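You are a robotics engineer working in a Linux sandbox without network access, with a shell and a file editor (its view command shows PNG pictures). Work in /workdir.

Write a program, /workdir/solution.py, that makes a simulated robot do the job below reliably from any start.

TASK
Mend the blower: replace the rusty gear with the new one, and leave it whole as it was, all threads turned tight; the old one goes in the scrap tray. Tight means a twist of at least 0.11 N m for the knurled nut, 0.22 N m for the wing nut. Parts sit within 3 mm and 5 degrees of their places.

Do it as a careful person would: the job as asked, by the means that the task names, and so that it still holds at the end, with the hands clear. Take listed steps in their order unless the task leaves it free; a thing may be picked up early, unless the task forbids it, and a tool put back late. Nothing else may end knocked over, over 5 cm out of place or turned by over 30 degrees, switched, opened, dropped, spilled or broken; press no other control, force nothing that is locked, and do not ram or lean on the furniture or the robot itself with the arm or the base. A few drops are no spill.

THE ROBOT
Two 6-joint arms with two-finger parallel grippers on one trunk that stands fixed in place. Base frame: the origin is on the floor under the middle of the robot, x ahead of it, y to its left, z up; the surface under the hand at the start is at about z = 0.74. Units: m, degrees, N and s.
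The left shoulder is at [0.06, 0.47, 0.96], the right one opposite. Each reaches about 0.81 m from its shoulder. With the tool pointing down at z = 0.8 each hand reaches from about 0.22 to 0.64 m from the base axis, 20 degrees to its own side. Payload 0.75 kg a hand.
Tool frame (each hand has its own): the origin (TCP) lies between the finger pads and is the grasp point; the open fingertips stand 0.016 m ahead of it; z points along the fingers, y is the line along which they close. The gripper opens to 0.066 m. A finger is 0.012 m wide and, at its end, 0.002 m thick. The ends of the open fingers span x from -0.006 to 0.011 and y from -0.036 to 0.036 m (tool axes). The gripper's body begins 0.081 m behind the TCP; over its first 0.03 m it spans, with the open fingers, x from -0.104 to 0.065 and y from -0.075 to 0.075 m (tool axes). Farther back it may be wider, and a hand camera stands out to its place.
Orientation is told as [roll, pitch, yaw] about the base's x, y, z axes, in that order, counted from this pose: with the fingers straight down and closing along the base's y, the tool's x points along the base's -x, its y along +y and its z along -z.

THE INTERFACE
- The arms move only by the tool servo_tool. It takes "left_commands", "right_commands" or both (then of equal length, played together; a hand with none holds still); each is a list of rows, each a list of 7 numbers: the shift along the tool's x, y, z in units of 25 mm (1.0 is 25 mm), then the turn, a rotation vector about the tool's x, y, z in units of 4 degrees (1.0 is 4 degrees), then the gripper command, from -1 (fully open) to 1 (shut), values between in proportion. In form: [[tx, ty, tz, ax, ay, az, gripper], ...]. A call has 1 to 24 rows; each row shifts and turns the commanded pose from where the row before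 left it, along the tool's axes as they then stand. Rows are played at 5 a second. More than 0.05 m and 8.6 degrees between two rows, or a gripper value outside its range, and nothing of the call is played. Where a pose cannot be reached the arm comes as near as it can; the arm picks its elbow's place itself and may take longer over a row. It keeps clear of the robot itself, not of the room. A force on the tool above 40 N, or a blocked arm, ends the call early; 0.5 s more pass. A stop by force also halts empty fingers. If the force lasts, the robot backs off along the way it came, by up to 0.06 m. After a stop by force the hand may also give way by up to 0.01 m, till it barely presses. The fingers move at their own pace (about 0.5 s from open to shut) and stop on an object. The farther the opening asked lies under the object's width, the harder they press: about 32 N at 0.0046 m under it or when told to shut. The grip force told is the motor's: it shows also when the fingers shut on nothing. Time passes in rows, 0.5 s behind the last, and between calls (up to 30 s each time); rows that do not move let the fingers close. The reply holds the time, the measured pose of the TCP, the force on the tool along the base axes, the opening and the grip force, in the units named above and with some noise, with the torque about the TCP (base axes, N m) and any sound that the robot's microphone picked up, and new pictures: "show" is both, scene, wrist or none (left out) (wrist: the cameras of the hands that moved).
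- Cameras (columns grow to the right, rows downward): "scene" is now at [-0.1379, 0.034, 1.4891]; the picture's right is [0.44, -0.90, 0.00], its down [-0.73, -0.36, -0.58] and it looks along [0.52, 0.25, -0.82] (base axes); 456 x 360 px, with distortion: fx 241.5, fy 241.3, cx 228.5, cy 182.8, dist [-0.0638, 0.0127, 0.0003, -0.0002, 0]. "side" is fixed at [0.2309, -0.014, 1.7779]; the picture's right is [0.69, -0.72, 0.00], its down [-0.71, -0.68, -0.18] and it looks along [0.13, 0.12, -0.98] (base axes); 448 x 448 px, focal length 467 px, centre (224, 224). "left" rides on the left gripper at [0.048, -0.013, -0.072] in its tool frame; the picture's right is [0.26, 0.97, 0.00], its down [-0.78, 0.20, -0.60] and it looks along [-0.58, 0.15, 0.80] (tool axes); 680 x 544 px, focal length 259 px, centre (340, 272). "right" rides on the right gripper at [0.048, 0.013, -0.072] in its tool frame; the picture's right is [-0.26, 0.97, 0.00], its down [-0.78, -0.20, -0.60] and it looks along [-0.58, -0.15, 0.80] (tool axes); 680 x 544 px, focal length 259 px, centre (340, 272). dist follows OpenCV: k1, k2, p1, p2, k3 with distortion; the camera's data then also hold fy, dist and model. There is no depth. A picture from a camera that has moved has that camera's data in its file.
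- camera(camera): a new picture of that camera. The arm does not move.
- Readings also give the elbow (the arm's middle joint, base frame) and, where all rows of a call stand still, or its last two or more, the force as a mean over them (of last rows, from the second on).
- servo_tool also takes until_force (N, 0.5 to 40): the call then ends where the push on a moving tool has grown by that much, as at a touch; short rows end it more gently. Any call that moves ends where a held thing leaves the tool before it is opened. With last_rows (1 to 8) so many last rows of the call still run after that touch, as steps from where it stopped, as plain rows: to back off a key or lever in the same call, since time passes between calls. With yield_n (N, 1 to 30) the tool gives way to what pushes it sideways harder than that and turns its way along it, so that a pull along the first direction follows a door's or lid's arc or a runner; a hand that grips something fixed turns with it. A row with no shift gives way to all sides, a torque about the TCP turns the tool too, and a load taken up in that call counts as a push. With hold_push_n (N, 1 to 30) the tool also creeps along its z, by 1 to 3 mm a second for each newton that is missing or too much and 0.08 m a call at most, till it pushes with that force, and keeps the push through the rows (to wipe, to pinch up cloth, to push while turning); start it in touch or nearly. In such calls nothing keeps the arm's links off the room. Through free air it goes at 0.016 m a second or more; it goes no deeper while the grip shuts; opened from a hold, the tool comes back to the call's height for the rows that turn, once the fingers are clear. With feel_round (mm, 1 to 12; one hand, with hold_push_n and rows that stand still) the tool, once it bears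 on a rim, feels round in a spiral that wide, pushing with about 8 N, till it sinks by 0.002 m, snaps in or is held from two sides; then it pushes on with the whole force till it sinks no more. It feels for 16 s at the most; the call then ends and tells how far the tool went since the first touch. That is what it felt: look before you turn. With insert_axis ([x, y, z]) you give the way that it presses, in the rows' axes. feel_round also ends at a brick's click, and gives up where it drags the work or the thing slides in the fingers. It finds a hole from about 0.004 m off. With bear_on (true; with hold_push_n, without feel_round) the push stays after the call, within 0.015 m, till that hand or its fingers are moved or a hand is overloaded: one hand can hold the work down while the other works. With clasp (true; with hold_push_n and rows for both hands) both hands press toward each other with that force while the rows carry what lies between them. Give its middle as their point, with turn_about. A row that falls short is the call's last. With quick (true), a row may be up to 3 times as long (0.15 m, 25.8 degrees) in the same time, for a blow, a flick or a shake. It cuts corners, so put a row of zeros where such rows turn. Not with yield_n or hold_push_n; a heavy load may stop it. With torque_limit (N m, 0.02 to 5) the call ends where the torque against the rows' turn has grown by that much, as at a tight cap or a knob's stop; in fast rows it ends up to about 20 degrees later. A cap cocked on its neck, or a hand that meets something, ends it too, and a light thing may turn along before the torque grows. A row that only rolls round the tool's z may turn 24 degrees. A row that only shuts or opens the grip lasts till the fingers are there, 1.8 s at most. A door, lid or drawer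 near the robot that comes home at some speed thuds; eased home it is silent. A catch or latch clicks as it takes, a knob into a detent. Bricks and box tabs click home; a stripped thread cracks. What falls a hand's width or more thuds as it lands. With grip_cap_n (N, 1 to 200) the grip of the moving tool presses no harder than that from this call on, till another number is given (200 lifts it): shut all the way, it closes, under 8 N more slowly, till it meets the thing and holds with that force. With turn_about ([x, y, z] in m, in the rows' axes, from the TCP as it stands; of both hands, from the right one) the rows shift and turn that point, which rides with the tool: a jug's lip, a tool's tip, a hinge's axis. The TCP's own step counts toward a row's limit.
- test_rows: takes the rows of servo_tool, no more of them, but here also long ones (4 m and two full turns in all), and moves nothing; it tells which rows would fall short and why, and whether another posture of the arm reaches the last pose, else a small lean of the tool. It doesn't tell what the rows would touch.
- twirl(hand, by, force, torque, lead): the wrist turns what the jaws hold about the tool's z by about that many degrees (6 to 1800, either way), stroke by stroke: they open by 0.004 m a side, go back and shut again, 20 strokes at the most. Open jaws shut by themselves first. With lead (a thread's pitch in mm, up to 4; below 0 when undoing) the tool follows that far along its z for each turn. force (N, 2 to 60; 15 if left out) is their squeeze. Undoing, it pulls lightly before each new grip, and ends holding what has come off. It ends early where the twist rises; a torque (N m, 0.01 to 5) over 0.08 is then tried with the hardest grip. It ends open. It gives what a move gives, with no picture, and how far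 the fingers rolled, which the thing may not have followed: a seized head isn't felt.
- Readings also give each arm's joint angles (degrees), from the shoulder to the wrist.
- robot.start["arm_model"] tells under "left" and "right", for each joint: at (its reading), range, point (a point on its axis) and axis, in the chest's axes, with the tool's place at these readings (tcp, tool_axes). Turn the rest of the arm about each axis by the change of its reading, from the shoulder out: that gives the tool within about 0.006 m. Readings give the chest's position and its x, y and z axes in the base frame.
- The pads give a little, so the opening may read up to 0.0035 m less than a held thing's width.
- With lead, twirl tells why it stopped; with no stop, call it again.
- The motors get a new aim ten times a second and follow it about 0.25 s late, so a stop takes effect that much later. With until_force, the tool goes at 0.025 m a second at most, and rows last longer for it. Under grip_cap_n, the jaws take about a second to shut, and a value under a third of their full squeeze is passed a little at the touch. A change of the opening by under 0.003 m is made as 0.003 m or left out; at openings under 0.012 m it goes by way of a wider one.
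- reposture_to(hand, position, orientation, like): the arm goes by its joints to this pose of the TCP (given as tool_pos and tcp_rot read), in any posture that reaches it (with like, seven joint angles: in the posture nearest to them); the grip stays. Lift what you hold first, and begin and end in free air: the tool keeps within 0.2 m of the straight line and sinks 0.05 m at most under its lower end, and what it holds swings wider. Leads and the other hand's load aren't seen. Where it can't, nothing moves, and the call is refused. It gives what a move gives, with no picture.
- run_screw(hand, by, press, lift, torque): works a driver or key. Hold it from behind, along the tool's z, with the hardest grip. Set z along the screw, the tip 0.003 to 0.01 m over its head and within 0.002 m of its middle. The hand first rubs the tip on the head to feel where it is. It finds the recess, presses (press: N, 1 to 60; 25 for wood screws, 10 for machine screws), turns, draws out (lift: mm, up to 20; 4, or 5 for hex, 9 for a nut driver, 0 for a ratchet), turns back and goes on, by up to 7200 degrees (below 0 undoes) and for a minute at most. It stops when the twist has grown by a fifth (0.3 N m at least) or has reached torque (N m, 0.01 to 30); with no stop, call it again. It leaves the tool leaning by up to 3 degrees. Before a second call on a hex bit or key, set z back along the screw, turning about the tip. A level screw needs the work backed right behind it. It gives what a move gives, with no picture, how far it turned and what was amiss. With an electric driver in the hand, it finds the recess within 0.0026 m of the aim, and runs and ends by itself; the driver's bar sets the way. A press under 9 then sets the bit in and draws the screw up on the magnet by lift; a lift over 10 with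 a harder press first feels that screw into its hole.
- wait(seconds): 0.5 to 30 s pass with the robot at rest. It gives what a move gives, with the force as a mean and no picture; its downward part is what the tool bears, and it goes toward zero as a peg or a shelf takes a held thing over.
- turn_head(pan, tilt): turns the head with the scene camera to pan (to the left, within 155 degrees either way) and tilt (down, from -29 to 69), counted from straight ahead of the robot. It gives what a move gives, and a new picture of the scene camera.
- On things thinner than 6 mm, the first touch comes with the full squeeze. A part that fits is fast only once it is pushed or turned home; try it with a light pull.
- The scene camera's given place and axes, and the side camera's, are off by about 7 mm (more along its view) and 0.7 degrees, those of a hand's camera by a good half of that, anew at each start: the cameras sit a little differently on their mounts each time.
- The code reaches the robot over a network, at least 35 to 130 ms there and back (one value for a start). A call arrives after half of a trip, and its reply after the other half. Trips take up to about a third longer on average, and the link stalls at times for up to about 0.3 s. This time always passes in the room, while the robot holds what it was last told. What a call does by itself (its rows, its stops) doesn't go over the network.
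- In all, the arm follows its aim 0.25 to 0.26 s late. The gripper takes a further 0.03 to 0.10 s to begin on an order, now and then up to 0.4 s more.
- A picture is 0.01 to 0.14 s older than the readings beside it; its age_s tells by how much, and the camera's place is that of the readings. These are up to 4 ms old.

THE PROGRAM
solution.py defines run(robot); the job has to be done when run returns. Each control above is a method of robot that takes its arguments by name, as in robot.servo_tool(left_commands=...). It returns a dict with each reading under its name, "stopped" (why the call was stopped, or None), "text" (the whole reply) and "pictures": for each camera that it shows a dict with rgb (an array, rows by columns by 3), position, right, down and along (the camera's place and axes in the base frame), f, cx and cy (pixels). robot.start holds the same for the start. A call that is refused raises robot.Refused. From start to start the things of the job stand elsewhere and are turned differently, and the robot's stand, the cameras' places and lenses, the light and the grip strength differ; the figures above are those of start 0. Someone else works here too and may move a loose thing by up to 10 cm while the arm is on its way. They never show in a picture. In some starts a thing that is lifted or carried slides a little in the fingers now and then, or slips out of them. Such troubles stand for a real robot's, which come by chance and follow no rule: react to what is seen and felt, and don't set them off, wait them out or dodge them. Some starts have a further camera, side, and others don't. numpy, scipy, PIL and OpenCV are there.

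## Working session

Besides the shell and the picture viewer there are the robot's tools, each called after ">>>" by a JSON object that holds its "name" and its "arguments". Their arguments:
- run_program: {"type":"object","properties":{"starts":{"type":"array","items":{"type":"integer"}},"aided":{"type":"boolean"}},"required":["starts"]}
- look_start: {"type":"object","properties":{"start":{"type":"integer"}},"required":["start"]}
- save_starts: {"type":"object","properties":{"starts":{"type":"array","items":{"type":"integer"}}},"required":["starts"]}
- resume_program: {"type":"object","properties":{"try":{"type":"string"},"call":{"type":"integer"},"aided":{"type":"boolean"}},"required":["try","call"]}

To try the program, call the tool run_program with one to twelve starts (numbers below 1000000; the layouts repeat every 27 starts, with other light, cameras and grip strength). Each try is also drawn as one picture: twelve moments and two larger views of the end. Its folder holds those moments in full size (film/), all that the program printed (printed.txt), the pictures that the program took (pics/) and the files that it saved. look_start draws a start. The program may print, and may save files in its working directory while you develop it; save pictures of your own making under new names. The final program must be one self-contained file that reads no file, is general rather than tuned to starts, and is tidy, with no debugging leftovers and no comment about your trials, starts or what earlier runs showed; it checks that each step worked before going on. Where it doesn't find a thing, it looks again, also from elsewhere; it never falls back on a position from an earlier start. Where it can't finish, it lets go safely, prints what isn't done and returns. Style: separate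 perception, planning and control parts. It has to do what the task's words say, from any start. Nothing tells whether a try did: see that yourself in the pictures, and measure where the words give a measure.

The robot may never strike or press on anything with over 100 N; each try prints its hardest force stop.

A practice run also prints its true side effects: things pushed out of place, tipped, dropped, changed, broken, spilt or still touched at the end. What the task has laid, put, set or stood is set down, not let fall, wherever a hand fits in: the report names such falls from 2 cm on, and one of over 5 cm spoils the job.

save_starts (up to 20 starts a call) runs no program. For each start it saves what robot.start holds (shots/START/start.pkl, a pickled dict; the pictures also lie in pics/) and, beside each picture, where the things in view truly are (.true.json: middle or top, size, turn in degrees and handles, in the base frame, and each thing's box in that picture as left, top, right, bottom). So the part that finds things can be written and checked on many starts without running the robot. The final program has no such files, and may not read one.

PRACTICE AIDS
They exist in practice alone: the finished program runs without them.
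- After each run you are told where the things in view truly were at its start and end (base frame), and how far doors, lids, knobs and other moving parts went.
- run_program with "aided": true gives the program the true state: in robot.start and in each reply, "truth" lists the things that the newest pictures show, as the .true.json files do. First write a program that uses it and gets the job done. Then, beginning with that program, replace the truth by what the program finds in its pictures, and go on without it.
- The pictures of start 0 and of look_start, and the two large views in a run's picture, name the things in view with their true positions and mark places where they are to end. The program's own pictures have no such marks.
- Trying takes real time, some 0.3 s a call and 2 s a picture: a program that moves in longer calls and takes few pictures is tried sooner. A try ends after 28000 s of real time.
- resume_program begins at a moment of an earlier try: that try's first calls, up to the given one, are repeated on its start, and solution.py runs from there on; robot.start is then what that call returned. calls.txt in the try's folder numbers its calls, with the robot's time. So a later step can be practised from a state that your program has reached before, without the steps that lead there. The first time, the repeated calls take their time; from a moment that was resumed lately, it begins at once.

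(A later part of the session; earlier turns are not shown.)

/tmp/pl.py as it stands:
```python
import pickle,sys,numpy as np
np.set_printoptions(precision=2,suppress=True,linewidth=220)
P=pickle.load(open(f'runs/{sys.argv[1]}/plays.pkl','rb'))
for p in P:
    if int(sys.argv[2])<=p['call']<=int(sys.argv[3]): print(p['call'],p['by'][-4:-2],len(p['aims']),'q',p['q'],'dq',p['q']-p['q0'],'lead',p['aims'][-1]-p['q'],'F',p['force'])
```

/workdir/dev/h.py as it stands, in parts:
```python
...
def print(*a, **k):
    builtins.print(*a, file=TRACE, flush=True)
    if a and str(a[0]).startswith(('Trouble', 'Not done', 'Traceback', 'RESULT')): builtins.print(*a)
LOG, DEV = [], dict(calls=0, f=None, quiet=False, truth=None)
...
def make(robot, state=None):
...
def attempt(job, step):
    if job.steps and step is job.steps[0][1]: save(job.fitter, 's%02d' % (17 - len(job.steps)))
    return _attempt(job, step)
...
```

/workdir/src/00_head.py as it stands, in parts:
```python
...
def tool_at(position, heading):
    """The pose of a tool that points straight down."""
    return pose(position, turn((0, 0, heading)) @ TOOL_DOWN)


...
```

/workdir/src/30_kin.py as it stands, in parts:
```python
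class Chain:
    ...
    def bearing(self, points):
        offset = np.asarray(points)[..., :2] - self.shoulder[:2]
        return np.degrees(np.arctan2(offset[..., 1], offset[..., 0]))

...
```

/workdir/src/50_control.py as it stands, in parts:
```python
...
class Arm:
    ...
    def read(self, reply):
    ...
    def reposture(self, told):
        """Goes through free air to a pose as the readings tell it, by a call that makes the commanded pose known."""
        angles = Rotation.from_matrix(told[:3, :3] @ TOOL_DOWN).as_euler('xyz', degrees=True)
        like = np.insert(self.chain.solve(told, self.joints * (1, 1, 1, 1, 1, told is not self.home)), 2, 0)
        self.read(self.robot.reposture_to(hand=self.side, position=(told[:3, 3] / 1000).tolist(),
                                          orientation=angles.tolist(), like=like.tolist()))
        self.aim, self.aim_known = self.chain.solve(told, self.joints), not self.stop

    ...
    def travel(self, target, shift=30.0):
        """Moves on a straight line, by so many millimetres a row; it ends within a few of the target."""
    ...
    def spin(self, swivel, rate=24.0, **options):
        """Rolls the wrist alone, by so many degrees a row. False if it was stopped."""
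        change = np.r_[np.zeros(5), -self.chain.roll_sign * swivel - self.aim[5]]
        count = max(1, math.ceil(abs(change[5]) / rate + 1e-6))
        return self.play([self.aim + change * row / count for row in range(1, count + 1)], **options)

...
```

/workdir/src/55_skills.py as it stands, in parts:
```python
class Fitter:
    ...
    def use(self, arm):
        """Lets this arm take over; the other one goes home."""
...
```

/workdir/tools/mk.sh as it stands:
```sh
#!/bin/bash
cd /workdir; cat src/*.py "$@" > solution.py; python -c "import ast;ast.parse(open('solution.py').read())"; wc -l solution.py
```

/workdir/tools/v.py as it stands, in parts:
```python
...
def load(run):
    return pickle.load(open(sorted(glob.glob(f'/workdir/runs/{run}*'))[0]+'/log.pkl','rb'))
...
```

```bash
cd /workdir; cat > /tmp/pl3.py <<'E'
import pickle,sys,numpy as np,glob
np.set_printoptions(precision=1,suppress=True,linewidth=250)
for run in sorted(glob.glob('runs/05[4567]*')):
    try: P=pickle.load(open(f'{run}/plays.pkl','rb'))
    except Exception: continue
    out=[]
    for i in range(0,len(P)-20,50):
        Q=P[i:i+50]; L=np.array([p['aims'][-1]-p['q'] for p in Q if p['ok']]); m=np.median(L,0)
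        out.append('%+.1f/%+.1f'%(m[2]+0.3,m[4]) if max(abs(m[2]+0.3),abs(m[4]),abs(m[3]))>0.5 else '.')
    print(run[5:],' '.join(out))
E
python /tmp/pl3.py; python /tmp/pl.py 057_start0 335 400 | cut -c1-200
```

```text
055_start1 . . . -0.9/+0.3 . . . . . . . . . . . . . .
055_start11 . . . . . . . . . . . . . . . . . .
055_start14 . . . . . . . . . . . . . . . . .
055_start15 . . . . . . . . . . . . . . . .
055_start16 . . . . -0.3/+0.6 . . +0.1/-0.9 -0.1/-0.6 . -0.6/+0.2 -1.0/+0.3 -3.1/+1.2 -3.4/+1.3 . . .
055_start17 . . . -0.0/+0.6 . . . . . . . . . . . +0.3/+0.7 +0.3/+0.8
055_start18 . . . . . . . . . . -0.7/+0.7 -1.1/+0.9 -1.1/+0.9 -0.9/+1.0 -0.6/+1.1 -0.2/+1.2 .
055_start19 . . . . . . . +0.2/+0.5 . . . -1.1/+0.5 -1.1/+0.5 -0.6/+0.3 . . .
055_start2 . . . . . . . . . . . . . . +0.2/+0.6 +0.8/+0.8 .
055_start6 . . . . . . . . . . . +0.5/-0.6 . . +0.6/-0.2 .
055_start7 . . . . . . . . . . . . . . . . . . .
055_start9 . . +0.6/-0.3 . . . . . . . . . . . -0.5/+0.5 . -0.5/+0.8
056_start0 . . . .
056_start1 . .
056_start2 . .
056_start3 . . +0.6/-0.5
057_start0 . . . . . . +0.5/-0.6 +1.2/-0.9 +1.4/-1.0 +1.2/-0.9 +0.6/-0.4 .
057_start1 . . +0.5/-0.4 +0.5/-0.4 +0.5/-0.4 +0.7/-0.4 +0.6/-0.5 +0.7/-0.4 . +0.5/-0.4 +0.5/-0.3 +0.7/-0.4 +0.7/-0.3 +0.7/-0.3 +1.0/-0.5 +1.0/-0.7 +0.8/-0.9 +1.0/-0.7
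057_start2 . . +0.4/-0.5 +0.3/-0.5 . . +0.3/-0.5 .
057_start3 . . -0.5/+0.2 . . . . +0.2/-0.5 . +0.0/-0.7 . . . -0.6/+0.3 . . . -0.6/+0.2 . -0.9/+0.3
057_start5 . . . . . . +0.6/-0.4 +0.7/-0.5 +0.8/-0.5 . . . . . . . . . . . . . . .
057_start7 . . . +0.5/-0.5 +0.8/-0.6 . . . .
335 ['go_up', 'rise'] 4 q [  24.91   36.28   63.45   -3.57   81.65 -109.82] dq [ 0.01 -2.22 -5.07  0.03  7.8  -0.04] lead [-0.02 -2.83 -0.79 -0.03  0.13  0.03] F [-1.8  0.7 -6. ]
337 ['hover', 'carry'] 31 q [ 24.85  35.94  63.79  -3.77  80.75 109.99] dq [ -0.06  -0.34   0.34  -0.2   -0.89 219.81] lead [-0.09 -2.65 -0.43  0.14  0.25  0.13] F [ 3.7 -2.4 -3.2]
338 ['hover', 'carry'] 4 q [ 24.68  38.5   68.18  -3.54  74.08 109.61] dq [-0.17  2.56  4.39  0.22 -6.68 -0.38] lead [ 0.08 -0.65  0.47 -0.09 -0.3   0.34] F [ 2.8 -0.4  4. ]
340 ['go_up', 'rise'] 4 q [ 24.6   36.63  62.93  -3.34  81.48 109.37] dq [-0.08 -1.87 -5.24  0.2   7.4  -0.24] lead [ 0.07 -3.06 -0.49 -0.2   0.29  0.23] F [-1.7  0.1 -6.6]
341 ['find', 'carry'] 11 q [12.37  6.39 98.3  -3.64 75.71 70.17] dq [-12.23 -30.23  35.37  -0.29  -5.77 -39.2 ] lead [-0.3  -2.36  0.07  0.01  0.53 -0.4 ] F [11.4 -2.1  0.1]
344 ['hover', 'carry'] 26 q [  15.38   35.89   63.73   -3.85   81.34 -109.6 ] dq [   3.01   29.5   -34.57   -0.21    5.64 -179.77] lead [ 0.02 -0.41 -0.77  0.14  0.14 -0.57] F [-14.3   4.6  -1.9]
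345 ['hover', 'carry'] 4 q [  15.31   38.47   68.08   -3.79   74.22 -110.03] dq [-0.06  2.58  4.35  0.05 -7.13 -0.42] lead [-0.07 -0.64  0.6   0.09 -0.45  0.03] F [ 4.3 -1.6  4.7]
347 ['go_up', 'rise'] 4 q [  15.34   36.54   62.92   -3.77   81.81 -110.37] dq [ 0.03 -1.93 -5.17  0.02  7.6  -0.34] lead [-0.03 -2.95 -0.51 -0.02 -0.01  0.3 ] F [-1.5  0.3 -5.6]
349 ['hover', 'carry'] 31 q [ 15.24  36.11  63.7   -3.63  81.04 109.87] dq [ -0.1   -0.43   0.78   0.14  -0.77 220.23] lead [-0.02 -2.82  0.08  0.   -0.04  0.26] F [ 1.6 -0.8 -3.9]
350 ['hover', 'carry'] 4 q [ 15.21  38.58  68.1   -3.5   74.19 109.83] dq [-0.03  2.46  4.41  0.13 -6.86 -0.04] lead [ 0.   -0.73  0.54 -0.12 -0.41  0.12] F [ 3.4 -1.2  3.6]
352 ['go_up', 'rise'] 4 q [ 15.29  36.75  62.49  -3.49  81.98 109.76] dq [ 0.08 -1.82 -5.61  0.01  7.8  -0.07] lead [-0.09 -3.13 -0.16 -0.02 -0.06  0.06] F [-2.7  0.3 -6. ]
353 ['find', 'carry'] 16 q [12.41  6.33 97.88 -3.72 76.3  -0.06] dq [  -2.88  -30.43   35.39   -0.22   -5.68 -109.83] lead [-0.31 -2.28  0.48  0.05 -0.03 -0.13] F [11.6 -3.5  1. ]
355 ['hover', 'carry'] 17 q [  21.38   36.08   63.39   -3.64   81.76 -110.05] dq [   8.97   29.75  -34.49    0.08    5.46 -109.99] lead [ 0.12 -0.6  -0.43 -0.07 -0.27 -0.12] F [-13.7   4.5  -1.7]
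356 ['hover', 'carry'] 4 q [  21.38   38.7    67.83   -3.67   74.49 -110.11] dq [-0.    2.62  4.44 -0.03 -7.26 -0.05] lead [-0.02 -0.86  0.85 -0.04 -0.73  0.11] F [ 3.3 -2.1  3.9]
358 ['go_up', 'rise'] 4 q [  21.4    37.01   62.07   -3.77   82.19 -110.34] dq [ 0.02 -1.69 -5.76 -0.1   7.7  -0.23] lead [-0.02 -3.23 -0.    0.1   0.    0.21] F [-0.4  0.  -5.8]
360 ['hover', 'carry'] 31 q [ 21.45  36.35  63.07  -3.56  81.63 109.95] dq [  0.06  -0.66   1.     0.21  -0.56 220.28] lead [-0.13 -3.05  0.71 -0.07 -0.63  0.18] F [15.2 -6.2  0.9]
361 ['hover', 'carry'] 4 q [ 21.43  38.05  68.74  -3.64  74.03 110.09] dq [-0.02  1.71  5.67 -0.08 -7.6   0.15] lead [-0.11 -0.2  -0.1   0.01 -0.25 -0.14] F [ 3.  -0.3  3.8]
363 ['go_up', 'rise'] 4 q [ 21.48  35.95  63.82  -3.59  81.19 110.2 ] dq [ 0.05 -2.1  -4.92  0.04  7.16  0.11] lead [-0.05 -2.78 -0.67 -0.05  0.33 -0.13] F [-1.  -0.4 -6.7]
364 ['find', 'carry'] 17 q [ 12.5  -21.04 113.27  -3.51  88.57  12.36] dq [ -8.98 -56.99  49.45   0.08   7.38 -97.84] lead [-0.5  -1.76  0.61 -0.15  0.06 -0.74] F [ 7.8 -2.4  2.5]
366 ['hover', 'carry'] 13 q [ 35.86   0.11 118.52  -3.67  63.   -49.8 ] dq [ 23.36  21.15   5.25  -0.16 -25.57 -62.16] lead [ 0.33 -0.15 -0.52 -0.03 -0.39 -0.35] F [-6.1  5.2 -0.3]
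367 ['hover', 'carry'] 4 q [ 35.99   5.18 121.46  -3.7   54.48 -50.11] dq [ 0.13  5.08  2.94 -0.04 -8.52 -0.3 ] lead [ 0.06 -0.36  0.73  0.   -0.94  0.13] F [ 1.7 -0.9  4.3]
369 ['go_up', 'rise'] 4 q [ 35.93   0.72 116.95  -3.61  63.51 -50.31] dq [-0.06 -4.46 -4.51  0.1   9.02 -0.21] lead [ 0.06 -2.02 -0.34 -0.09  0.1   0.18] F [-0.4  0.5 -6.8]
370 ['hover', 'carry'] 15 q [ 36.14   0.19 117.54  -3.64  63.17  49.91] dq [  0.22  -0.53   0.59  -0.04  -0.34 100.22] lead [-0.14 -1.9   0.44  0.01 -0.56  0.21] F [ 6.9 -5.6 -0.4]
371 ['hover', 'carry'] 4 q [ 36.23   5.09 121.54  -3.66  54.25  50.18] dq [ 0.09  4.9   4.   -0.02 -8.92  0.27] lead [-0.23 -0.25  0.63  0.03 -0.7  -0.25] F [ 1.8 -1.8  4.9]
373 ['pinch', 'close_in'] 2 q [ 36.1    5.21 121.79  -3.23  54.05  49.7 ] dq [-0.13  0.12  0.26  0.44 -0.2  -0.48] lead [-0.1  -0.37  0.38 -0.4  -0.5   0.24] F [-1.5  0.7  3.1]
374 ['go_up', 'rise'] 4 q [ 36.14   0.39 117.25  -2.99  63.36  49.79] dq [ 0.04 -4.82 -4.54  0.23  9.31  0.09] lead [-0.04 -1.85 -0.43 -0.28  0.13 -0.03] F [-0.5 -0.1 -6.3]
376 ['close_in', 'carry'] 28 q [  43.45   -4.9   125.49  -19.98   47.81 -127.61] dq [   7.3    -5.29    8.24  -16.99  -15.54 -177.4 ] lead [ 0.11 -1.64  0.47 -0.38 -0.55 -0.1 ] F [ 7.1 -7.  -0.5]
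377 ['close_in', 'carry'] 8 q [  43.75   13.93  133.16  -35.98   23.51 -108.22] dq [  0.3   18.83   7.67 -15.99 -24.3   19.4 ] lead [-0.34 -0.18  0.66 -0.75 -0.68  0.27] F [ 1.3 -2.8  4.7]
379 ['close_in', 'lower'] 3 q [  42.47   16.62  133.63  -35.82   20.51 -109.51] dq [-1.28  2.7   0.46  0.16 -3.   -1.29] lead [-0.27 -0.18  0.5  -0.9  -0.76  0.48] F [-0.1 -1.8  3.1]
380 ['close_in', 'lower'] 2 q [  41.63   18.03  133.8   -35.94   18.04 -109.41] dq [-0.84  1.41  0.18 -0.12 -2.47  0.09] lead [-0.07 -0.05  0.39 -0.78 -0.61  0.78] F [ 0.1 -2.8  3.4]
381 ['close_in', 'lower'] 1 q [  41.4    18.82  133.85  -35.39   16.77 -109.35] dq [-0.23  0.78  0.05  0.55 -1.27  0.07] lead [-0.09  0.06  0.34 -1.34 -0.6   1.05] F [ 0.7 -2.3  2.4]
382 ['close_in', 'lower'] 1 q [  41.33   19.33  133.85  -35.77   16.19 -110.31] dq [-0.07  0.51 -0.   -0.38 -0.58 -0.96] lead [-0.34  0.07  0.35 -0.96 -0.8   0.39] F [ 1.3 -2.2  4. ]
383 ['close_in', 'lower'] 1 q [  40.84   19.92  133.9   -35.66   15.46 -109.72] dq [-0.49  0.59  0.05  0.1  -0.73  0.59] lead [-0.16 -0.14  0.29 -1.06 -0.64  0.76] F [ 0.5 -1.8  3.6]
384 ['close_in', 'lower'] 1 q [  40.9    19.91  134.06  -36.22   14.91 -109.1 ] dq [ 0.06 -0.01  0.16 -0.56 -0.55  0.62] lead [-0.24  0.01  0.13 -0.5  -0.53  0.14] F [-0.3 -1.5  2.3]
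385 ['close_in', 'lower'] 1 q [  40.74   20.12  134.03  -35.55   14.89 -109.97] dq [-0.16  0.21 -0.02  0.67 -0.02 -0.87] lead [-0.22 -0.07  0.14 -1.17 -0.77  1.01] F [-1.6  0.7  4. ]
387 ['close_in', 'lower'] 1 q [  40.34   20.37  134.08  -34.38   14.01 -111.25] dq [-0.4   0.25  0.04  1.17 -0.88 -1.28] lead [-0.04  0.02  0.09 -2.35 -0.6   2.29] F [-3.1  0.8  6.2]
388 ['close_in', 'lower'] 1 q [  40.34   20.38  134.05  -34.4    14.05 -111.13] dq [ 0.    0.01 -0.03 -0.02  0.04  0.12] lead [-0.18  0.07  0.11 -2.33 -0.85  2.17] F [-5.4  1.6  8. ]
389 ['close_in', 'lower'] 1 q [  40.31   20.39  133.99  -33.88   14.12 -111.67] dq [-0.04  0.01 -0.06  0.52  0.07 -0.54] lead [-0.2   0.12  0.17 -2.84 -1.11  2.72] F [-5.8  2.4  9.7]
390 ['close_in', 'settle'] 1 q [  40.29   20.44  134.11  -34.91   13.77 -110.09] dq [-0.01  0.05  0.12 -1.03 -0.35  1.58] lead [-0.26  0.13  0.05 -1.81 -0.95  1.13] F [-8.5  1.  20. ]
391 ['stand_up', 'pinch'] 2 q [  40.     20.61  134.2   -35.11   13.33 -110.05] dq [-0.29  0.17  0.08 -0.2  -0.44  0.04] lead [ 0.04 -0.04 -0.04 -1.62 -0.51  1.09] F [-3.2  1.5  3.2]
392 ['stand_up', 'rise'] 5 q [  39.96   18.03  134.05  -27.75   16.28 -117.64] dq [-0.05 -2.58 -0.15  7.35  2.95 -7.59] lead [ 0.04 -2.01 -0.13 -1.66 -0.06  1.62] F [-0.2  1.4 -7.5]
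393 ['go_up', 'rise'] 10 q [  40.06   -6.14  123.74  -12.02   50.05 -135.44] dq [  0.1  -24.16 -10.31  15.74  33.76 -17.81] lead [-0.1  -2.01 -0.22 -0.02 -0.12 -0.1 ] F [-0.2  0.  -6.3]
395 ['park', 'carry'] 14 q [ -10.05   35.2    75.28   26.7   107.22 -135.65] dq [-50.1   41.34 -48.46  38.71  57.17  -0.21] lead [-0.19 -0.23 -0.82  0.68  0.42 -0.07] F [-13.6  -2.4  -1.1]
397 ['set_down', 'carry'] 8 q [ -10.19   48.38   79.13   25.5    92.73 -143.85] dq [ -0.15  13.17   3.86  -1.19 -14.49  -8.2 ] lead [ 0.1  -0.39 -0.09  0.23 -0.1  -0.58] F [-3.4 -0.3  3.4]
399 ['set_down', 'lower'] 2 q [ -10.24   50.21   78.78   25.57   91.31 -144.65] dq [-0.04  1.83 -0.35  0.06 -1.43 -0.8 ] lead [ 0.16 -0.38 -0.55  0.17 -0.07 -0.56] F [-10.2  -1.4   3.7]
400 ['set_down', 'lower'] 2 q [ -10.22   51.49   78.3    25.55   91.01 -145.39] dq [ 0.02  1.28 -0.48 -0.01 -0.29 -0.73] lead [ 0.16 -0.57 -0.31  0.18 -0.41 -0.3 ] F [-12.   -1.1   4. ]
```

```bash
cd /workdir; cat > dev/x2.py <<'E'
@guarded
def run(robot):
    f = make(robot); job = DEV['job']; job.attempt(job.steps[0][1]); A = f.arms[0]; f.use(A)
    P = A.chain.shoulder * (1, 1, 0) + (480, -100, 950)
    def T(h=0, d=(0, 0, 0)): return tool_at(P + d, A.chain.bearing(P) + h)
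    def probe(label):
        A.travel(T(0, (-40, 20, 40))); A.travel(T()); print('RESULT', label, A.told[:3, 3].round(1), (A.aim - A.joints).round(2))
    A.travel(T()); A.reposture(A.told)
    for i in range(3): probe('start')
    for k in range(3):
        for i in range(3): A.travel(T(110)); A.travel(T(-110))
        A.travel(T()); probe('rolls')
    A.reposture(A.told); probe('resync')
    for k in range(3):
        for i in range(3): A.travel(T(0, (-200, 100, 60))); A.travel(T(0, (-60, -150, -30))); A.travel(T())
        probe('shifts')
    A.reposture(A.told); probe('resync')
    for k in range(3):
        for i in range(3): A.travel(T(100, (-200, 100, 60))); A.travel(T(-100, (-60, -150, -30))); A.travel(T())
        probe('both')
    A.reposture(A.told); probe('resync')
    for k in range(2):
        for i in range(3): A.spin(160); A.spin(-160)
        A.spin(0); probe('spins')
    A.reposture(A.told); probe('resync')
    for k in range(6): A.read(f.robot.servo_tool(left_commands=[[0, 0, 0.004, 0, 0, 0, -1]] * 24))
    probe('tiny rows (14.4 mm down)')
E
tools/mk.sh dev/h.py dev/x2.py
```

```text
2430 solution.py
```

>>> {"name": "run_program", "arguments": {"starts": [0]}}

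```text
start 0: the program ran to its end; ended at 493 s after 176 calls; force stops 0; side effects: none; picture: runs/060_start0/film.png
truly, at the start (base frame, m): blower housing middle [0.465, 0.196, 0.81], turned -62.0 degrees; new gear middle [0.31, 0.41, 0.757], turned -65.0 degrees; crank wheel middle [0.437, 0.249, 0.836], turned -62.0 degrees; gear bridge middle [0.452, 0.221, 0.83], turned -62.0 degrees; crank middle [0.404, 0.231, 0.886], turned -152.0 degrees; knurled nut middle [0.437, 0.249, 0.879], turned -62.0 degrees; wing nut middle [0.416, 0.29, 0.846], turned -62.0 degrees; wing nut middle [0.489, 0.152, 0.846], turned -62.0 degrees; rusty gear middle [0.456, 0.213, 0.808], turned -62.0 degrees; tray top [0.334, -0.068, 0.744], turned -80.0 degrees; scrap tray middle [0.334, -0.068, 0.754], turned -80.0 degrees
truly, at the end (base frame, m): blower housing middle [0.465, 0.196, 0.81], turned -62.0 degrees; new gear middle [0.31, 0.41, 0.757], turned -65.0 degrees; crank wheel middle [0.437, 0.249, 0.836], turned -62.0 degrees; gear bridge middle [0.452, 0.221, 0.83], turned -62.0 degrees; crank middle [0.404, 0.231, 0.886], turned -152.0 degrees; knurled nut middle [0.437, 0.249, 0.879], turned -62.0 degrees; wing nut middle [0.416, 0.29, 0.846], turned -62.0 degrees; wing nut middle [0.489, 0.152, 0.846], turned -62.0 degrees; rusty gear middle [0.456, 0.213, 0.808], turned -62.0 degrees; tray top [0.334, -0.068, 0.744], turned -80.0 degrees; blower leaflet middle [0.746, 0.129, 0.873], turned -88.0 degrees
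RESULT start [541.1 380.8 949.1] [ 0.17 -0.46 -0.39 -0.1  -0.58 -0.04]
RESULT start [541.1 381.6 949.2] [ 0.26 -0.12 -0.93 -0.1   0.03  0.01]
RESULT start [539.7 382.2 950.3] [ 0.3   0.08 -1.05 -0.1  -0.25 -0.03]
RESULT rolls [540.4 383.  950.2] [ 0.4  -0.18 -0.64 -0.1  -0.6   0.1 ]
RESULT rolls [540.8 381.8 949.3] [ 0.23 -0.26 -0.69  0.01 -0.35  0.3 ]
RESULT rolls [539.4 384.3 950.5] [ 0.53  0.26 -1.31 -0.09 -0.14  0.49]
RESULT resync [538.5 381.7 948.5] [ 0.17  0.26 -1.69  0.01  0.22 -0.01]
RESULT shifts [539.  381.4 949.3] [ 0.19  0.15 -1.36 -0.1  -0.03 -0.26]
RESULT shifts [537.4 379.1 947.3] [-0.12  0.31 -2.01 -0.1   0.44 -0.59]
RESULT shifts [539.6 382.8 946.9] [ 0.32  0.01 -1.6   0.01  0.36 -0.07]
RESULT resync [540.1 381.8 949.4] [ 0.26 -0.11 -0.92 -0.09 -0.28  0.33]
RESULT both [538.4 379.3 947.6] [-0.15  0.14 -1.68  0.11  0.29 -0.35]
RESULT both [541.9 379.5 949. ] [ 0.   -0.3  -0.67  0.    0.06  0.04]
RESULT both [540.2 380.9 949.6] [ 0.12 -0.25 -0.65 -0.   -0.53 -0.11]
RESULT resync [538.6 382.4 948.8] [ 0.25  0.27 -1.66  0.01  0.17 -0.02]
RESULT spins [539.2 381.6 950.1] [ 0.17  0.17 -1.25  0.01 -0.13  0.22]
RESULT spins [538.9 382.4 949.1] [ 0.26  0.31 -1.67  0.01  0.25  0.28]
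RESULT resync [540.5 380.7 948.9] [ 0.1  -0.03 -1.14  0.01  0.16  0.13]
RESULT tiny rows (14.4 mm down) [539.6 380.1 933.3] [ 0.01 -0.71 -3.05  0.04  2.93 -0.12]
```

```bash
cd /workdir; python /tmp/pl.py 057_start0 401 436 | cut -c1-200; echo; python - <<'E'
import pickle,numpy as np
np.set_printoptions(precision=2,suppress=True,linewidth=220)
P=pickle.load(open('runs/055_start16/plays.pkl','rb'))
for p in P[495:680:3]: print(p['call'],p['by'][-4:-2],len(p['aims']),'q',p['q'].round(),'lead',p['aims'][-1]-p['q'],'F',p['force'], p['ok'], p['opt'])
E
```

```text
401 ['set_down', 'lower'] 1 q [ -10.12   51.75   78.29   25.56   90.67 -145.41] dq [ 0.1   0.26 -0.02  0.01 -0.34 -0.02] lead [ 0.04 -0.25 -0.45  0.17 -0.45 -0.28] F [-12.7  -0.7   6.2]
402 ['set_down', 'lower'] 1 q [ -10.15   51.77   78.28   25.69   90.58 -145.37] dq [-0.03  0.02 -0.    0.13 -0.09  0.04] lead [-0.18  0.19 -0.57  0.05 -0.61 -0.32] F [-11.2  -1.3  12.1]
403 ['set_down', 'let_go'] 1 q [ -10.16   51.79   78.23   25.78   90.68 -145.24] dq [-0.01  0.02 -0.05  0.1   0.1   0.13] lead [ 0.01 -1.4  -0.27 -0.1  -0.05 -0.15] F [-2.6 -1.5  0.8]
404 ['set_down', 'let_go'] 2 q [ -10.17   51.74   78.28   25.73   90.6  -145.23] dq [-0.   -0.05  0.05 -0.06 -0.08  0.01] lead [ 0.01 -1.35 -0.33 -0.04  0.03 -0.16] F [-1.5 -0.3 -0.9]
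405 ['let_go', 'rise'] 5 q [ -10.16   47.62   78.79   25.7    93.78 -143.08] dq [ 0.01 -4.12  0.5  -0.02  3.17  2.15] lead [-0.01 -2.71  0.42  0.07  0.22 -0.25] F [10.9  1.4 -6.4]
406 ['locate', 'find'] 2 q [ -10.15   47.56   78.86   25.71   93.76 -143.08] dq [ 0.01 -0.06  0.08  0.   -0.02 -0.  ] lead [-0.02 -2.65  0.34  0.07  0.24 -0.25] F [ 9.5  1.2 -5.1]
407 ['go_up', 'rise'] 7 q [ -10.18   36.37   76.16   26.76  105.92 -135.86] dq [ -0.03 -11.19  -2.7    1.05  12.16   7.22] lead [ 0.02 -2.5  -1.    0.23  0.43  0.09] F [-0.6 -0.7 -5.6]
408 ['find', 'carry'] 12 q [  3.75   6.87  97.11  -3.44  76.88 -70.1 ] dq [ 13.93 -29.5   20.95 -30.2  -29.04  65.76] lead [ 0.07 -2.22  0.43 -0.37 -0.44  0.29] F [11.7 -0.4  1.2]
410 ['hover', 'carry'] 7 q [  3.83  14.16 108.59  -3.86  58.   -79.45] dq [  0.07   7.29  11.48  -0.42 -18.88  -9.35] lead [-0.15  0.09 -0.07  0.15 -0.3  -0.69] F [2.9 0.1 3.5]
412 ['go_up', 'rise'] 4 q [  3.94  10.08 104.67  -4.01  66.08 -79.45] dq [ 0.12 -4.08 -3.92 -0.15  8.08  0.  ] lead [-0.12 -1.97 -0.76  0.16  0.22 -0.06] F [-0.7 -0.4 -5.9]
413 ['hover', 'carry'] 19 q [  3.81  10.08 104.06  -3.48  66.55  50.01] dq [ -0.13   0.01  -0.62   0.53   0.47 129.46] lead [-0.17 -0.87  0.01 -0.16 -0.44  0.12] F [-9.7 -0.1 -3.2]
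414 ['hover', 'carry'] 4 q [  3.83  14.38 108.1   -3.72  58.52  50.7 ] dq [ 0.03  4.29  4.05 -0.24 -8.03  0.69] lead [-0.2  -0.1   0.38  0.09 -0.79 -0.75] F [1.7 0.4 4.6]
416 ['unscrew', 'come_to_nut'] 2 q [  3.86  14.59 108.29  -3.8   58.33  50.48] dq [ 0.03  0.21  0.19 -0.08 -0.19 -0.21] lead [-0.22 -0.31  0.19  0.17 -0.6  -0.54] F [-0.2 -0.6  2.7]
417 ['go_up', 'rise'] 4 q [  3.91  10.45 103.9   -3.79  67.05  50.73] dq [ 0.05 -4.13 -4.39  0.01  8.72  0.25] lead [-0.06 -2.06 -0.39 -0.   -0.18 -0.3 ] F [-1.   0.9 -7.5]
418 ['come_to_nut', 'carry'] 13 q [37.87 41.04 54.48 -3.61 85.63  0.2 ] dq [ 33.96  30.59 -49.42   0.17  18.58 -50.54] lead [ 0.26 -1.14  0.59 -0.06 -0.63 -0.39] F [-14.   12.1  -2.6]
419 ['come_to_nut', 'carry'] 3 q [37.85 42.   59.99 -3.57 78.95  0.28] dq [-0.02  0.96  5.51  0.04 -6.68  0.09] lead [ 0.14 -0.64  0.47 -0.09 -0.46 -0.3 ] F [ 3.7 -2.1  3.5]
421 ['stroke', 'approach_nut'] 2 q [37.84 41.95 60.25 -3.58 78.72  0.09] dq [-0.01 -0.05  0.26 -0.01 -0.23 -0.2 ] lead [ 0.15 -0.59  0.21 -0.09 -0.24 -0.1 ] F [ 3.3 -2.7  3.6]
422 ['stroke', 'approach_nut'] 2 q [37.8  42.   59.52 -3.67 79.4   0.13] dq [-0.04  0.05 -0.73 -0.09  0.68  0.04] lead [ 0.11 -1.54  0.45 -0.12 -0.82  0.06] F [-6.1  4.6 -1.9]
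423 ['stroke', 'approach_nut'] 2 q [ 37.78  42.02  59.46  -3.7   79.37 -25.42] dq [ -0.02   0.02  -0.07  -0.03  -0.03 -25.55] lead [ 0.13 -1.56  0.51 -0.1  -0.79 -0.52] F [-7.3  5.8 -2.5]
425 ['stroke', 'approach_nut'] 5 q [ 37.73  43.56  61.01  -3.46  76.41 -25.33] dq [-0.05  1.54  1.55  0.24 -2.96  0.09] lead [ 0.2  -0.79  1.22 -0.33 -1.12  0.06] F [ 2.4 -1.9  4. ]
426 ['approach_nut', 'settle'] 1 q [ 37.69  43.7   61.71  -3.7   75.8  -25.28] dq [-0.04  0.14  0.7  -0.24 -0.61  0.06] lead [ 0.32 -0.71  0.8  -0.09 -0.73  0.  ] F [ 2.5 -1.7  4.1]
427 ['approach_nut', 'settle'] 1 q [ 37.91  43.86  61.62  -3.78  75.93 -25.04] dq [ 0.23  0.16 -0.09 -0.08  0.13  0.24] lead [ 0.31 -0.87  0.89 -0.01 -0.87 -0.24] F [-1.9  2.6  2.5]
428 ['unscrew', 'stroke'] 1 q [ 37.95  43.88  60.37  -3.81  77.02 -25.06] dq [ 0.04  0.02 -1.25 -0.03  1.09 -0.03] lead [-0.04 -1.5   0.92  0.03 -1.04  0.  ] F [-11.6   9.9  -1.5]
429 ['stroke', 'turn_nut'] 9 q [ 37.71  43.88  60.35  -3.73  77.17 169.57] dq [ -0.24   0.    -0.02   0.08   0.16 194.63] lead [ 0.2  -1.5   0.95 -0.05 -1.2   0.43] F [-0.8  0.9  1.6]
430 ['unscrew', 'leave_ears'] 1 q [ 37.75  43.86  60.43  -3.69  76.7  150.12] dq [  0.04  -0.03   0.08   0.04  -0.47 -19.45] lead [ 0.16 -1.48  0.87 -0.09 -0.73 -0.55] F [ 5.8 -4.1  2.8]
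431 ['stroke', 'approach_nut'] 2 q [ 37.76  43.87  60.47  -3.7   76.63 149.73] dq [ 0.01  0.01  0.04 -0.01 -0.07 -0.38] lead [ 0.15 -1.49  0.83 -0.08 -0.65 -0.16] F [ 6.1 -3.7  2.8]
432 ['stroke', 'approach_nut'] 3 q [ 37.81  42.55  59.62  -3.71  79.48 149.92] dq [ 0.05 -1.32 -0.84 -0.    2.85  0.19] lead [ 0.09 -3.26  0.41 -0.05 -0.76 -0.06] F [-1.   1.3 -5.8]
433 ['stroke', 'approach_nut'] 9 q [ 37.81  42.41  59.19  -3.81  79.6  -46.26] dq [  -0.     -0.14   -0.43   -0.1     0.12 -196.19] lead [ 0.09 -3.12  0.85  0.05 -0.88 -0.33] F [10.4 -8.2 -1.6]
435 ['stroke', 'approach_nut'] 4 q [ 37.75  43.97  60.51  -3.57  76.72 -46.39] dq [-0.06  1.56  1.32  0.24 -2.88 -0.12] lead [ 0.19 -1.25  1.72 -0.21 -1.3   0.23] F [ 2.8 -2.2  4.5]
436 ['approach_nut', 'settle'] 1 q [ 37.78  44.01  61.13  -3.59  76.63 -46.32] dq [ 0.03  0.03  0.62 -0.02 -0.08  0.07] lead [ 0.28 -1.17  1.25 -0.19 -0.98  0.16] F [-6.5  5.1  0.7]

589 ['unscrew', 'leave_ears'] 1 q [ 46.  34.  79.   0.  68. 149.] lead [ 0.12 -1.32 -0.65 -0.05  0.21 -0.42] F [ 1.5 -2.4 -1. ] True {}
592 ['stroke', 'approach_nut'] 9 q [ 46.  32.  76.   0.  73. -47.] lead [ 0.21 -2.19 -0.84 -0.03  0.04 -0.35] F [ 6.5 -5.8 -3.1] True {}
597 ['approach_nut', 'settle'] 1 q [ 45.  34.  78.   0.  69. -63.] lead [ 0.49 -0.23  0.15 -0.09 -0.58  0.47] F [0.6 0.8 4. ] True {}
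600 ['stroke', 'turn_nut'] 10 q [ 46.  34.  79.   0.  68. 169.] lead [ 0.11 -1.35 -0.76 -0.06  0.29  1.18] F [ 2.2 -3.3 -0.6] True {}
603 ['stroke', 'approach_nut'] 4 q [ 46.  32.  77.   0.  72. 149.] lead [ 0.2  -2.16 -1.46 -0.12  0.69  0.21] F [-1.  -0.4 -5.7] True {}
607 ['approach_nut', 'settle'] 1 q [ 46.  34.  79.   0.  68. -47.] lead [ 0.39  0.19 -0.57 -0.1  -0.19  0.32] F [ 2.2 -2.3  4.7] True {}
610 ['stroke', 'turn_nut'] 10 q [ 46.  34.  79.   0.  68. 169.] lead [-0.1  -1.3  -0.85 -0.28  0.28  1.26] F [-2.1 -0.3 -3. ] True {}
613 ['stroke', 'approach_nut'] 4 q [ 45.  32.  77.   0.  72. 149.] lead [ 0.4  -1.97 -1.31 -0.07  0.27  0.27] F [-0.3  1.  -5.7] True {}
617 ['approach_nut', 'settle'] 1 q [ 46.  34.  79.   0.  68. -47.] lead [ 0.4   0.17 -0.79 -0.03  0.09  0.47] F [0.1 0.1 3.2] True {}
620 ['unscrew', 'leave_ears'] 1 q [ 46.  34.  79.  -0.  68. 149.] lead [ 0.19 -1.29 -0.79  0.07  0.27 -0.37] F [ 6.2 -7.3 -0.1] True {}
623 ['stroke', 'approach_nut'] 9 q [ 45.  31.  77.   0.  73. -48.] lead [ 0.37 -1.42 -1.21 -0.02  0.11 -0.14] F [-2.4  2.9 -4.5] True {}
627 ['approach_nut', 'settle'] 1 q [ 46.  34.  79.   0.  69. -47.] lead [ 0.45  0.07 -0.65 -0.09 -0.44  0.46] F [-2.6  3.7  1.8] True {}
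630 ['approach_nut', 'settle'] 1 q [ 46.  33.  79.  -0.  68. -47.] lead [ 0.5  -1.88 -1.15  0.04 -0.02  0.31] F [ 2.9 -1.8 -4. ] True {}
633 ['stroke', 'turn_nut'] 10 q [ 46.  33.  80.   0.  68. 169.] lead [ 0.06 -1.27 -1.13 -0.07  0.58  1.02] F [ 6.7 -9.  -1.5] True {}
636 ['stroke', 'approach_nut'] 4 q [ 45.  32.  77.   0.  73. 148.] lead [ 0.4  -2.   -1.35  0.04  0.44  0.46] F [ 0.2  0.2 -5.5] True {}
640 ['approach_nut', 'settle'] 1 q [ 46.  34.  79.  -0.  69. -46.] lead [ 0.53  0.27 -0.56  0.03 -0.5   0.26] F [-0.4  0.1  3.3] True {}
643 ['stroke', 'turn_nut'] 10 q [ 46.  34.  79.   0.  68. 169.] lead [-0.08 -1.32 -0.92 -0.25  0.47  1.27] F [ 3.7 -7.3 -1.9] True {}
646 ['stroke', 'approach_nut'] 4 q [ 45.  32.  77.  -0.  72. 148.] lead [ 0.48 -1.64 -2.16  0.12  0.91  0.52] F [ 0.4  0.5 -5.6] True {}
651 ['approach_nut', 'lower'] 3 q [ 46.  32.  79.  -0.  70. -60.] lead [ 0.5   0.25 -0.78  0.09 -0.11  0.25] F [ 2.6 -0.6  4.1] True {}
654 ['approach_nut', 'lower'] 1 q [ 46.  33.  80.   0.  66. -60.] lead [ 0.66  0.35 -1.09 -0.09  0.29  0.37] F [ 1.2 -1.5  3.6] True {}
657 ['stroke', 'close_on'] 2 q [ 46.  33.  81.   0.  65. -60.] lead [ 0.58  0.43 -1.27 -0.05  0.31  0.29] F [ 1.3 -2.9  8.9] True {}
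660 ['stroke', 'approach_nut'] 2 q [ 45.  33.  81.   0.  65. 170.] lead [ 0.29 -0.91 -0.83 -0.04  0.29  0.43] F [ 3.6 -5.5  0.8] True {}
664 ['approach_nut', 'lower'] 3 q [ 46.  32.  78.  -0.  71. -11.] lead [ 0.46  0.2  -0.79  0.18 -0.07  0.41] F [ 1.4 -1.2  4.1] True {}
667 ['approach_nut', 'lower'] 1 q [ 45.  33.  80.   0.  67. -11.] lead [ 0.23  0.5  -1.29  0.03  0.63  0.56] F [ 2.2 -1.5  4.3] True {}
670 ['approach_nut', 'settle'] 1 q [ 46.  33.  80.   0.  67. -11.] lead [ 0.62  0.18 -1.31 -0.05  0.15  0.54] F [ 0.9 -0.5  2.1] True {}
673 ['approach_nut', 'settle'] 1 q [ 45.  33.  80.   0.  66. -11.] lead [ 0.31 -0.18 -1.56 -0.01  0.63  0.51] F [ 2.  -1.2  1.3] True {}
676 ['stroke', 'close_on'] 2 q [ 46.  33.  80.  -0.  67. -10.] lead [ 0.48 -2.1  -1.39  0.08  0.18  0.17] F [ 1.6 -1.9 -2.1] True {}
679 ['unscrew', 'lift'] 1 q [ 46.  33.  81.   0.  66. 169.] lead [ 0.23 -0.75 -1.43 -0.17  0.82  0.52] F [ 0.4 -2.7  0. ] True {}
682 ['unscrew', 'lift'] 1 q [ 45.  33.  80.   0.  67. 170.] lead [ 0.23 -1.16 -1.17 -0.15  0.09  0.45] F [ 3.6 -3.2 -1.9] True {}
685 ['unscrew', 'lift'] 1 q [ 46.  33.  80.   0.  67. 169.] lead [ 0.65 -1.4  -1.61 -0.09  0.55  1.  ] F [ 5.4 -4.4 -4.4] True {}
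688 ['unscrew', 'lift'] 1 q [ 45.  32.  80.  -0.  67. 170.] lead [ 0.65 -1.65 -1.74  0.    0.51  0.54] F [ 7.6 -8.6 -2.7] True {}
691 ['unscrew', 'lift'] 1 q [ 45.  32.  80.  -0.  67. 169.] lead [ 0.53 -1.63 -2.03  0.09  0.91  0.58] F [ 2.7 -0.7 -6. ] True {}
695 ['go_up', 'rise'] 4 q [ 45.  28.  76.  -0.  76. 169.] lead [ 0.4  -1.55 -2.08 -0.    0.78  0.38] F [-0.2  0.3 -7.2] True {}
699 ['drops', 'drop'] 2 q [ 47.  11. 101.  -1.  68. 171.] lead [ 0.94 -1.14 -1.1   0.05  0.32  0.92] F [ 8.2 -7.5 -1.4] True {}
705 ['drop', 'carry'] 11 q [45. 17. 83.  0. 82.  2.] lead [ 0.76  0.31 -1.31 -0.08  0.    0.35] F [-2.1  2.8  0.5] True {}
710 ['go_up', 'rise'] 4 q [ 39.  -9. 127.  -0.  63. -60.] lead [ 1.12 -0.43 -1.49  0.08 -0.02  1.18] F [ 0.3 -0.3 -6.8] True {}
714 ['unscrew', 'come_to_nut'] 2 q [ 41.  -1. 131.  -0.  51.  62.] lead [ 0.98  1.1  -0.75  0.03 -0.42  1.07] F [-1.8  0.9  1.8] True {}
717 ['come_to_nut', 'carry'] 4 q [59. 51. 42. -0. 86.  2.] lead [ 0.56  1.74 -4.08  0.    1.13  0.77] F [-8.3 14.3  0. ] True {}
721 ['stroke', 'approach_nut'] 3 q [ 59.  52.  42.   0.  86. -45.] lead [ 0.36  1.62 -4.37 -0.01  1.63 -0.3 ] F [-10.1  16.   -1.6] True {}
725 ['approach_nut', 'settle'] 1 q [ 59.  55.  40.  -0.  85. -45.] lead [ 0.05  1.18 -3.28  0.08  0.74  0.23] F [-9.4 15.3  0.1] True {}
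728 ['unscrew', 'leave_ears'] 1 q [ 59.  54.  43.  -0.  84. 149.] lead [ 0.23 -0.92 -3.27 -0.06  1.31 -0.29] F [ 5.6 -9.6 -2.8] True {}
731 ['stroke', 'approach_nut'] 9 q [ 59.  53.  40.   0.  87. -47.] lead [ 0.38 -1.19 -3.06  0.01  1.04 -0.31] F [ 13.1 -21.3  -0.3] True {}
735 ['approach_nut', 'settle'] 1 q [ 59.  55.  39.  -0.  85. -46.] lead [ 0.07  0.62 -2.43  0.04  0.58  0.51] F [ 2.4 -3.5  2.1] True {}
738 ['approach_nut', 'settle'] 1 q [ 60.  54.  41.   0.  83. -47.] lead [ 0.41  0.44 -4.16 -0.01  1.99  0.08] F [ 5.4 -8.8  0.2] True {}
741 ['approach_nut', 'settle'] 1 q [ 60.  54.  41.  -0.  84. -46.] lead [ 0.37  1.5  -3.91  0.01  1.81  0.24] F [ 2.8 -3.5  3.1] True {}
744 ['unscrew', 'leave_ears'] 1 q [ 59.  53.  44.  -0.  83. 149.] lead [ 0.3  -0.99 -3.25  0.09  1.23 -0.26] F [ 11.4 -20.1  -1.5] True {}
747 ['stroke', 'approach_nut'] 9 q [ 59.  53.  40.   0.  87. -47.] lead [ 0.47 -1.11 -2.9   0.03  1.04 -0.25] F [ 5.1 -9.1 -2.4] True {}
751 ['approach_nut', 'settle'] 1 q [ 59.  54.  41.  -0.  84. -47.] lead [ 0.11  1.5  -3.68  0.13  1.11  0.42] F [-2.4  3.   1.9] True {}
754 ['unscrew', 'stroke'] 1 q [ 59.  54.  44.  -0.  83. -47.] lead [ 0.07 -0.95 -3.43 -0.04  1.61  0.15] F [ 11.5 -20.3  -0.7] True {}
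757 ['stroke', 'approach_nut'] 2 q [ 59.  54.  43.  -0.  83. 149.] lead [ 0.38 -0.87 -2.82  0.05  1.01  0.2 ] F [ 11.2 -18.9  -0.8] True {}
761 ['stroke', 'approach_nut'] 3 q [ 59.  53.  42.   0.  86. -48.] lead [ 0.55  1.62 -4.19 -0.05  1.18  0.53] F [-9.9 17.1 -0.3] True {}
764 ['stroke', 'turn_nut'] 10 q [ 59.  53.  44.   0.  83. 170.] lead [ 0.32 -0.49 -3.16 -0.24  1.23  0.5 ] F [  7.5 -12.9  -0.5] True {}
767 ['stroke', 'approach_nut'] 4 q [ 59.  52.  42.  -0.  86. 149.] lead [ 0.37  0.67 -4.82  0.08  1.99  0.34] F [-5.   8.1 -3.7] True {}
771 ['approach_nut', 'settle'] 2 q [ 59.  54.  42.  -0.  84. -46.] lead [ 0.65  1.69 -4.39 -0.01  1.2   0.66] F [-8.8 16.   0.2] True {}
774 ['approach_nut', 'settle'] 1 q [ 59.  54.  42.  -0.  84. -46.] lead [ 0.6   1.54 -4.11 -0.03  1.55  0.55] F [-4.5  8.1  0.6] True {}
777 ['stroke', 'turn_nut'] 10 q [ 59.  53.  45.  -0.  82. 169.] lead [ 0.36 -0.72 -3.44 -0.06  1.37  1.16] F [ 0.6 -2.8 -3.4] True {}
780 ['stroke', 'approach_nut'] 4 q [ 59.  53.  41.   0.  87. 149.] lead [ 0.6  -0.9  -3.91  0.    1.26  0.61] F [ 4.7 -7.7 -3.7] True {}
784 ['approach_nut', 'settle'] 2 q [ 60.  54.  41.  -0.  85. -47.] lead [ 0.55  1.63 -3.68 -0.04  0.82  0.66] F [-6.1 10.3  1.4] True {}
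787 ['approach_nut', 'settle'] 1 q [ 60.  54.  41.  -0.  84. -46.] lead [ 0.53  1.58 -4.09  0.16  1.69  0.38] F [ 2.7 -4.4  3.4] True {}
790 ['unscrew', 'leave_ears'] 1 q [ 59.  53.  46.  -0.  82. 149.] lead [ 0.36 -0.24 -4.61 -0.08  1.81 -0.11] F [ 5.  -9.6 -2.1] True {}
793 ['stroke', 'approach_nut'] 9 q [ 59.  52.  42.  -0.  86. -48.] lead [ 0.58  1.03 -4.6   0.03  1.69 -0.12] F [-8.7 12.2 -3.6] True {}
797 ['approach_nut', 'settle'] 1 q [ 60.  53.  43.  -0.  83. -47.] lead [ 0.69  2.09 -5.09  0.05  1.65  0.66] F [-7.9 14.6 -0.4] True {}
```

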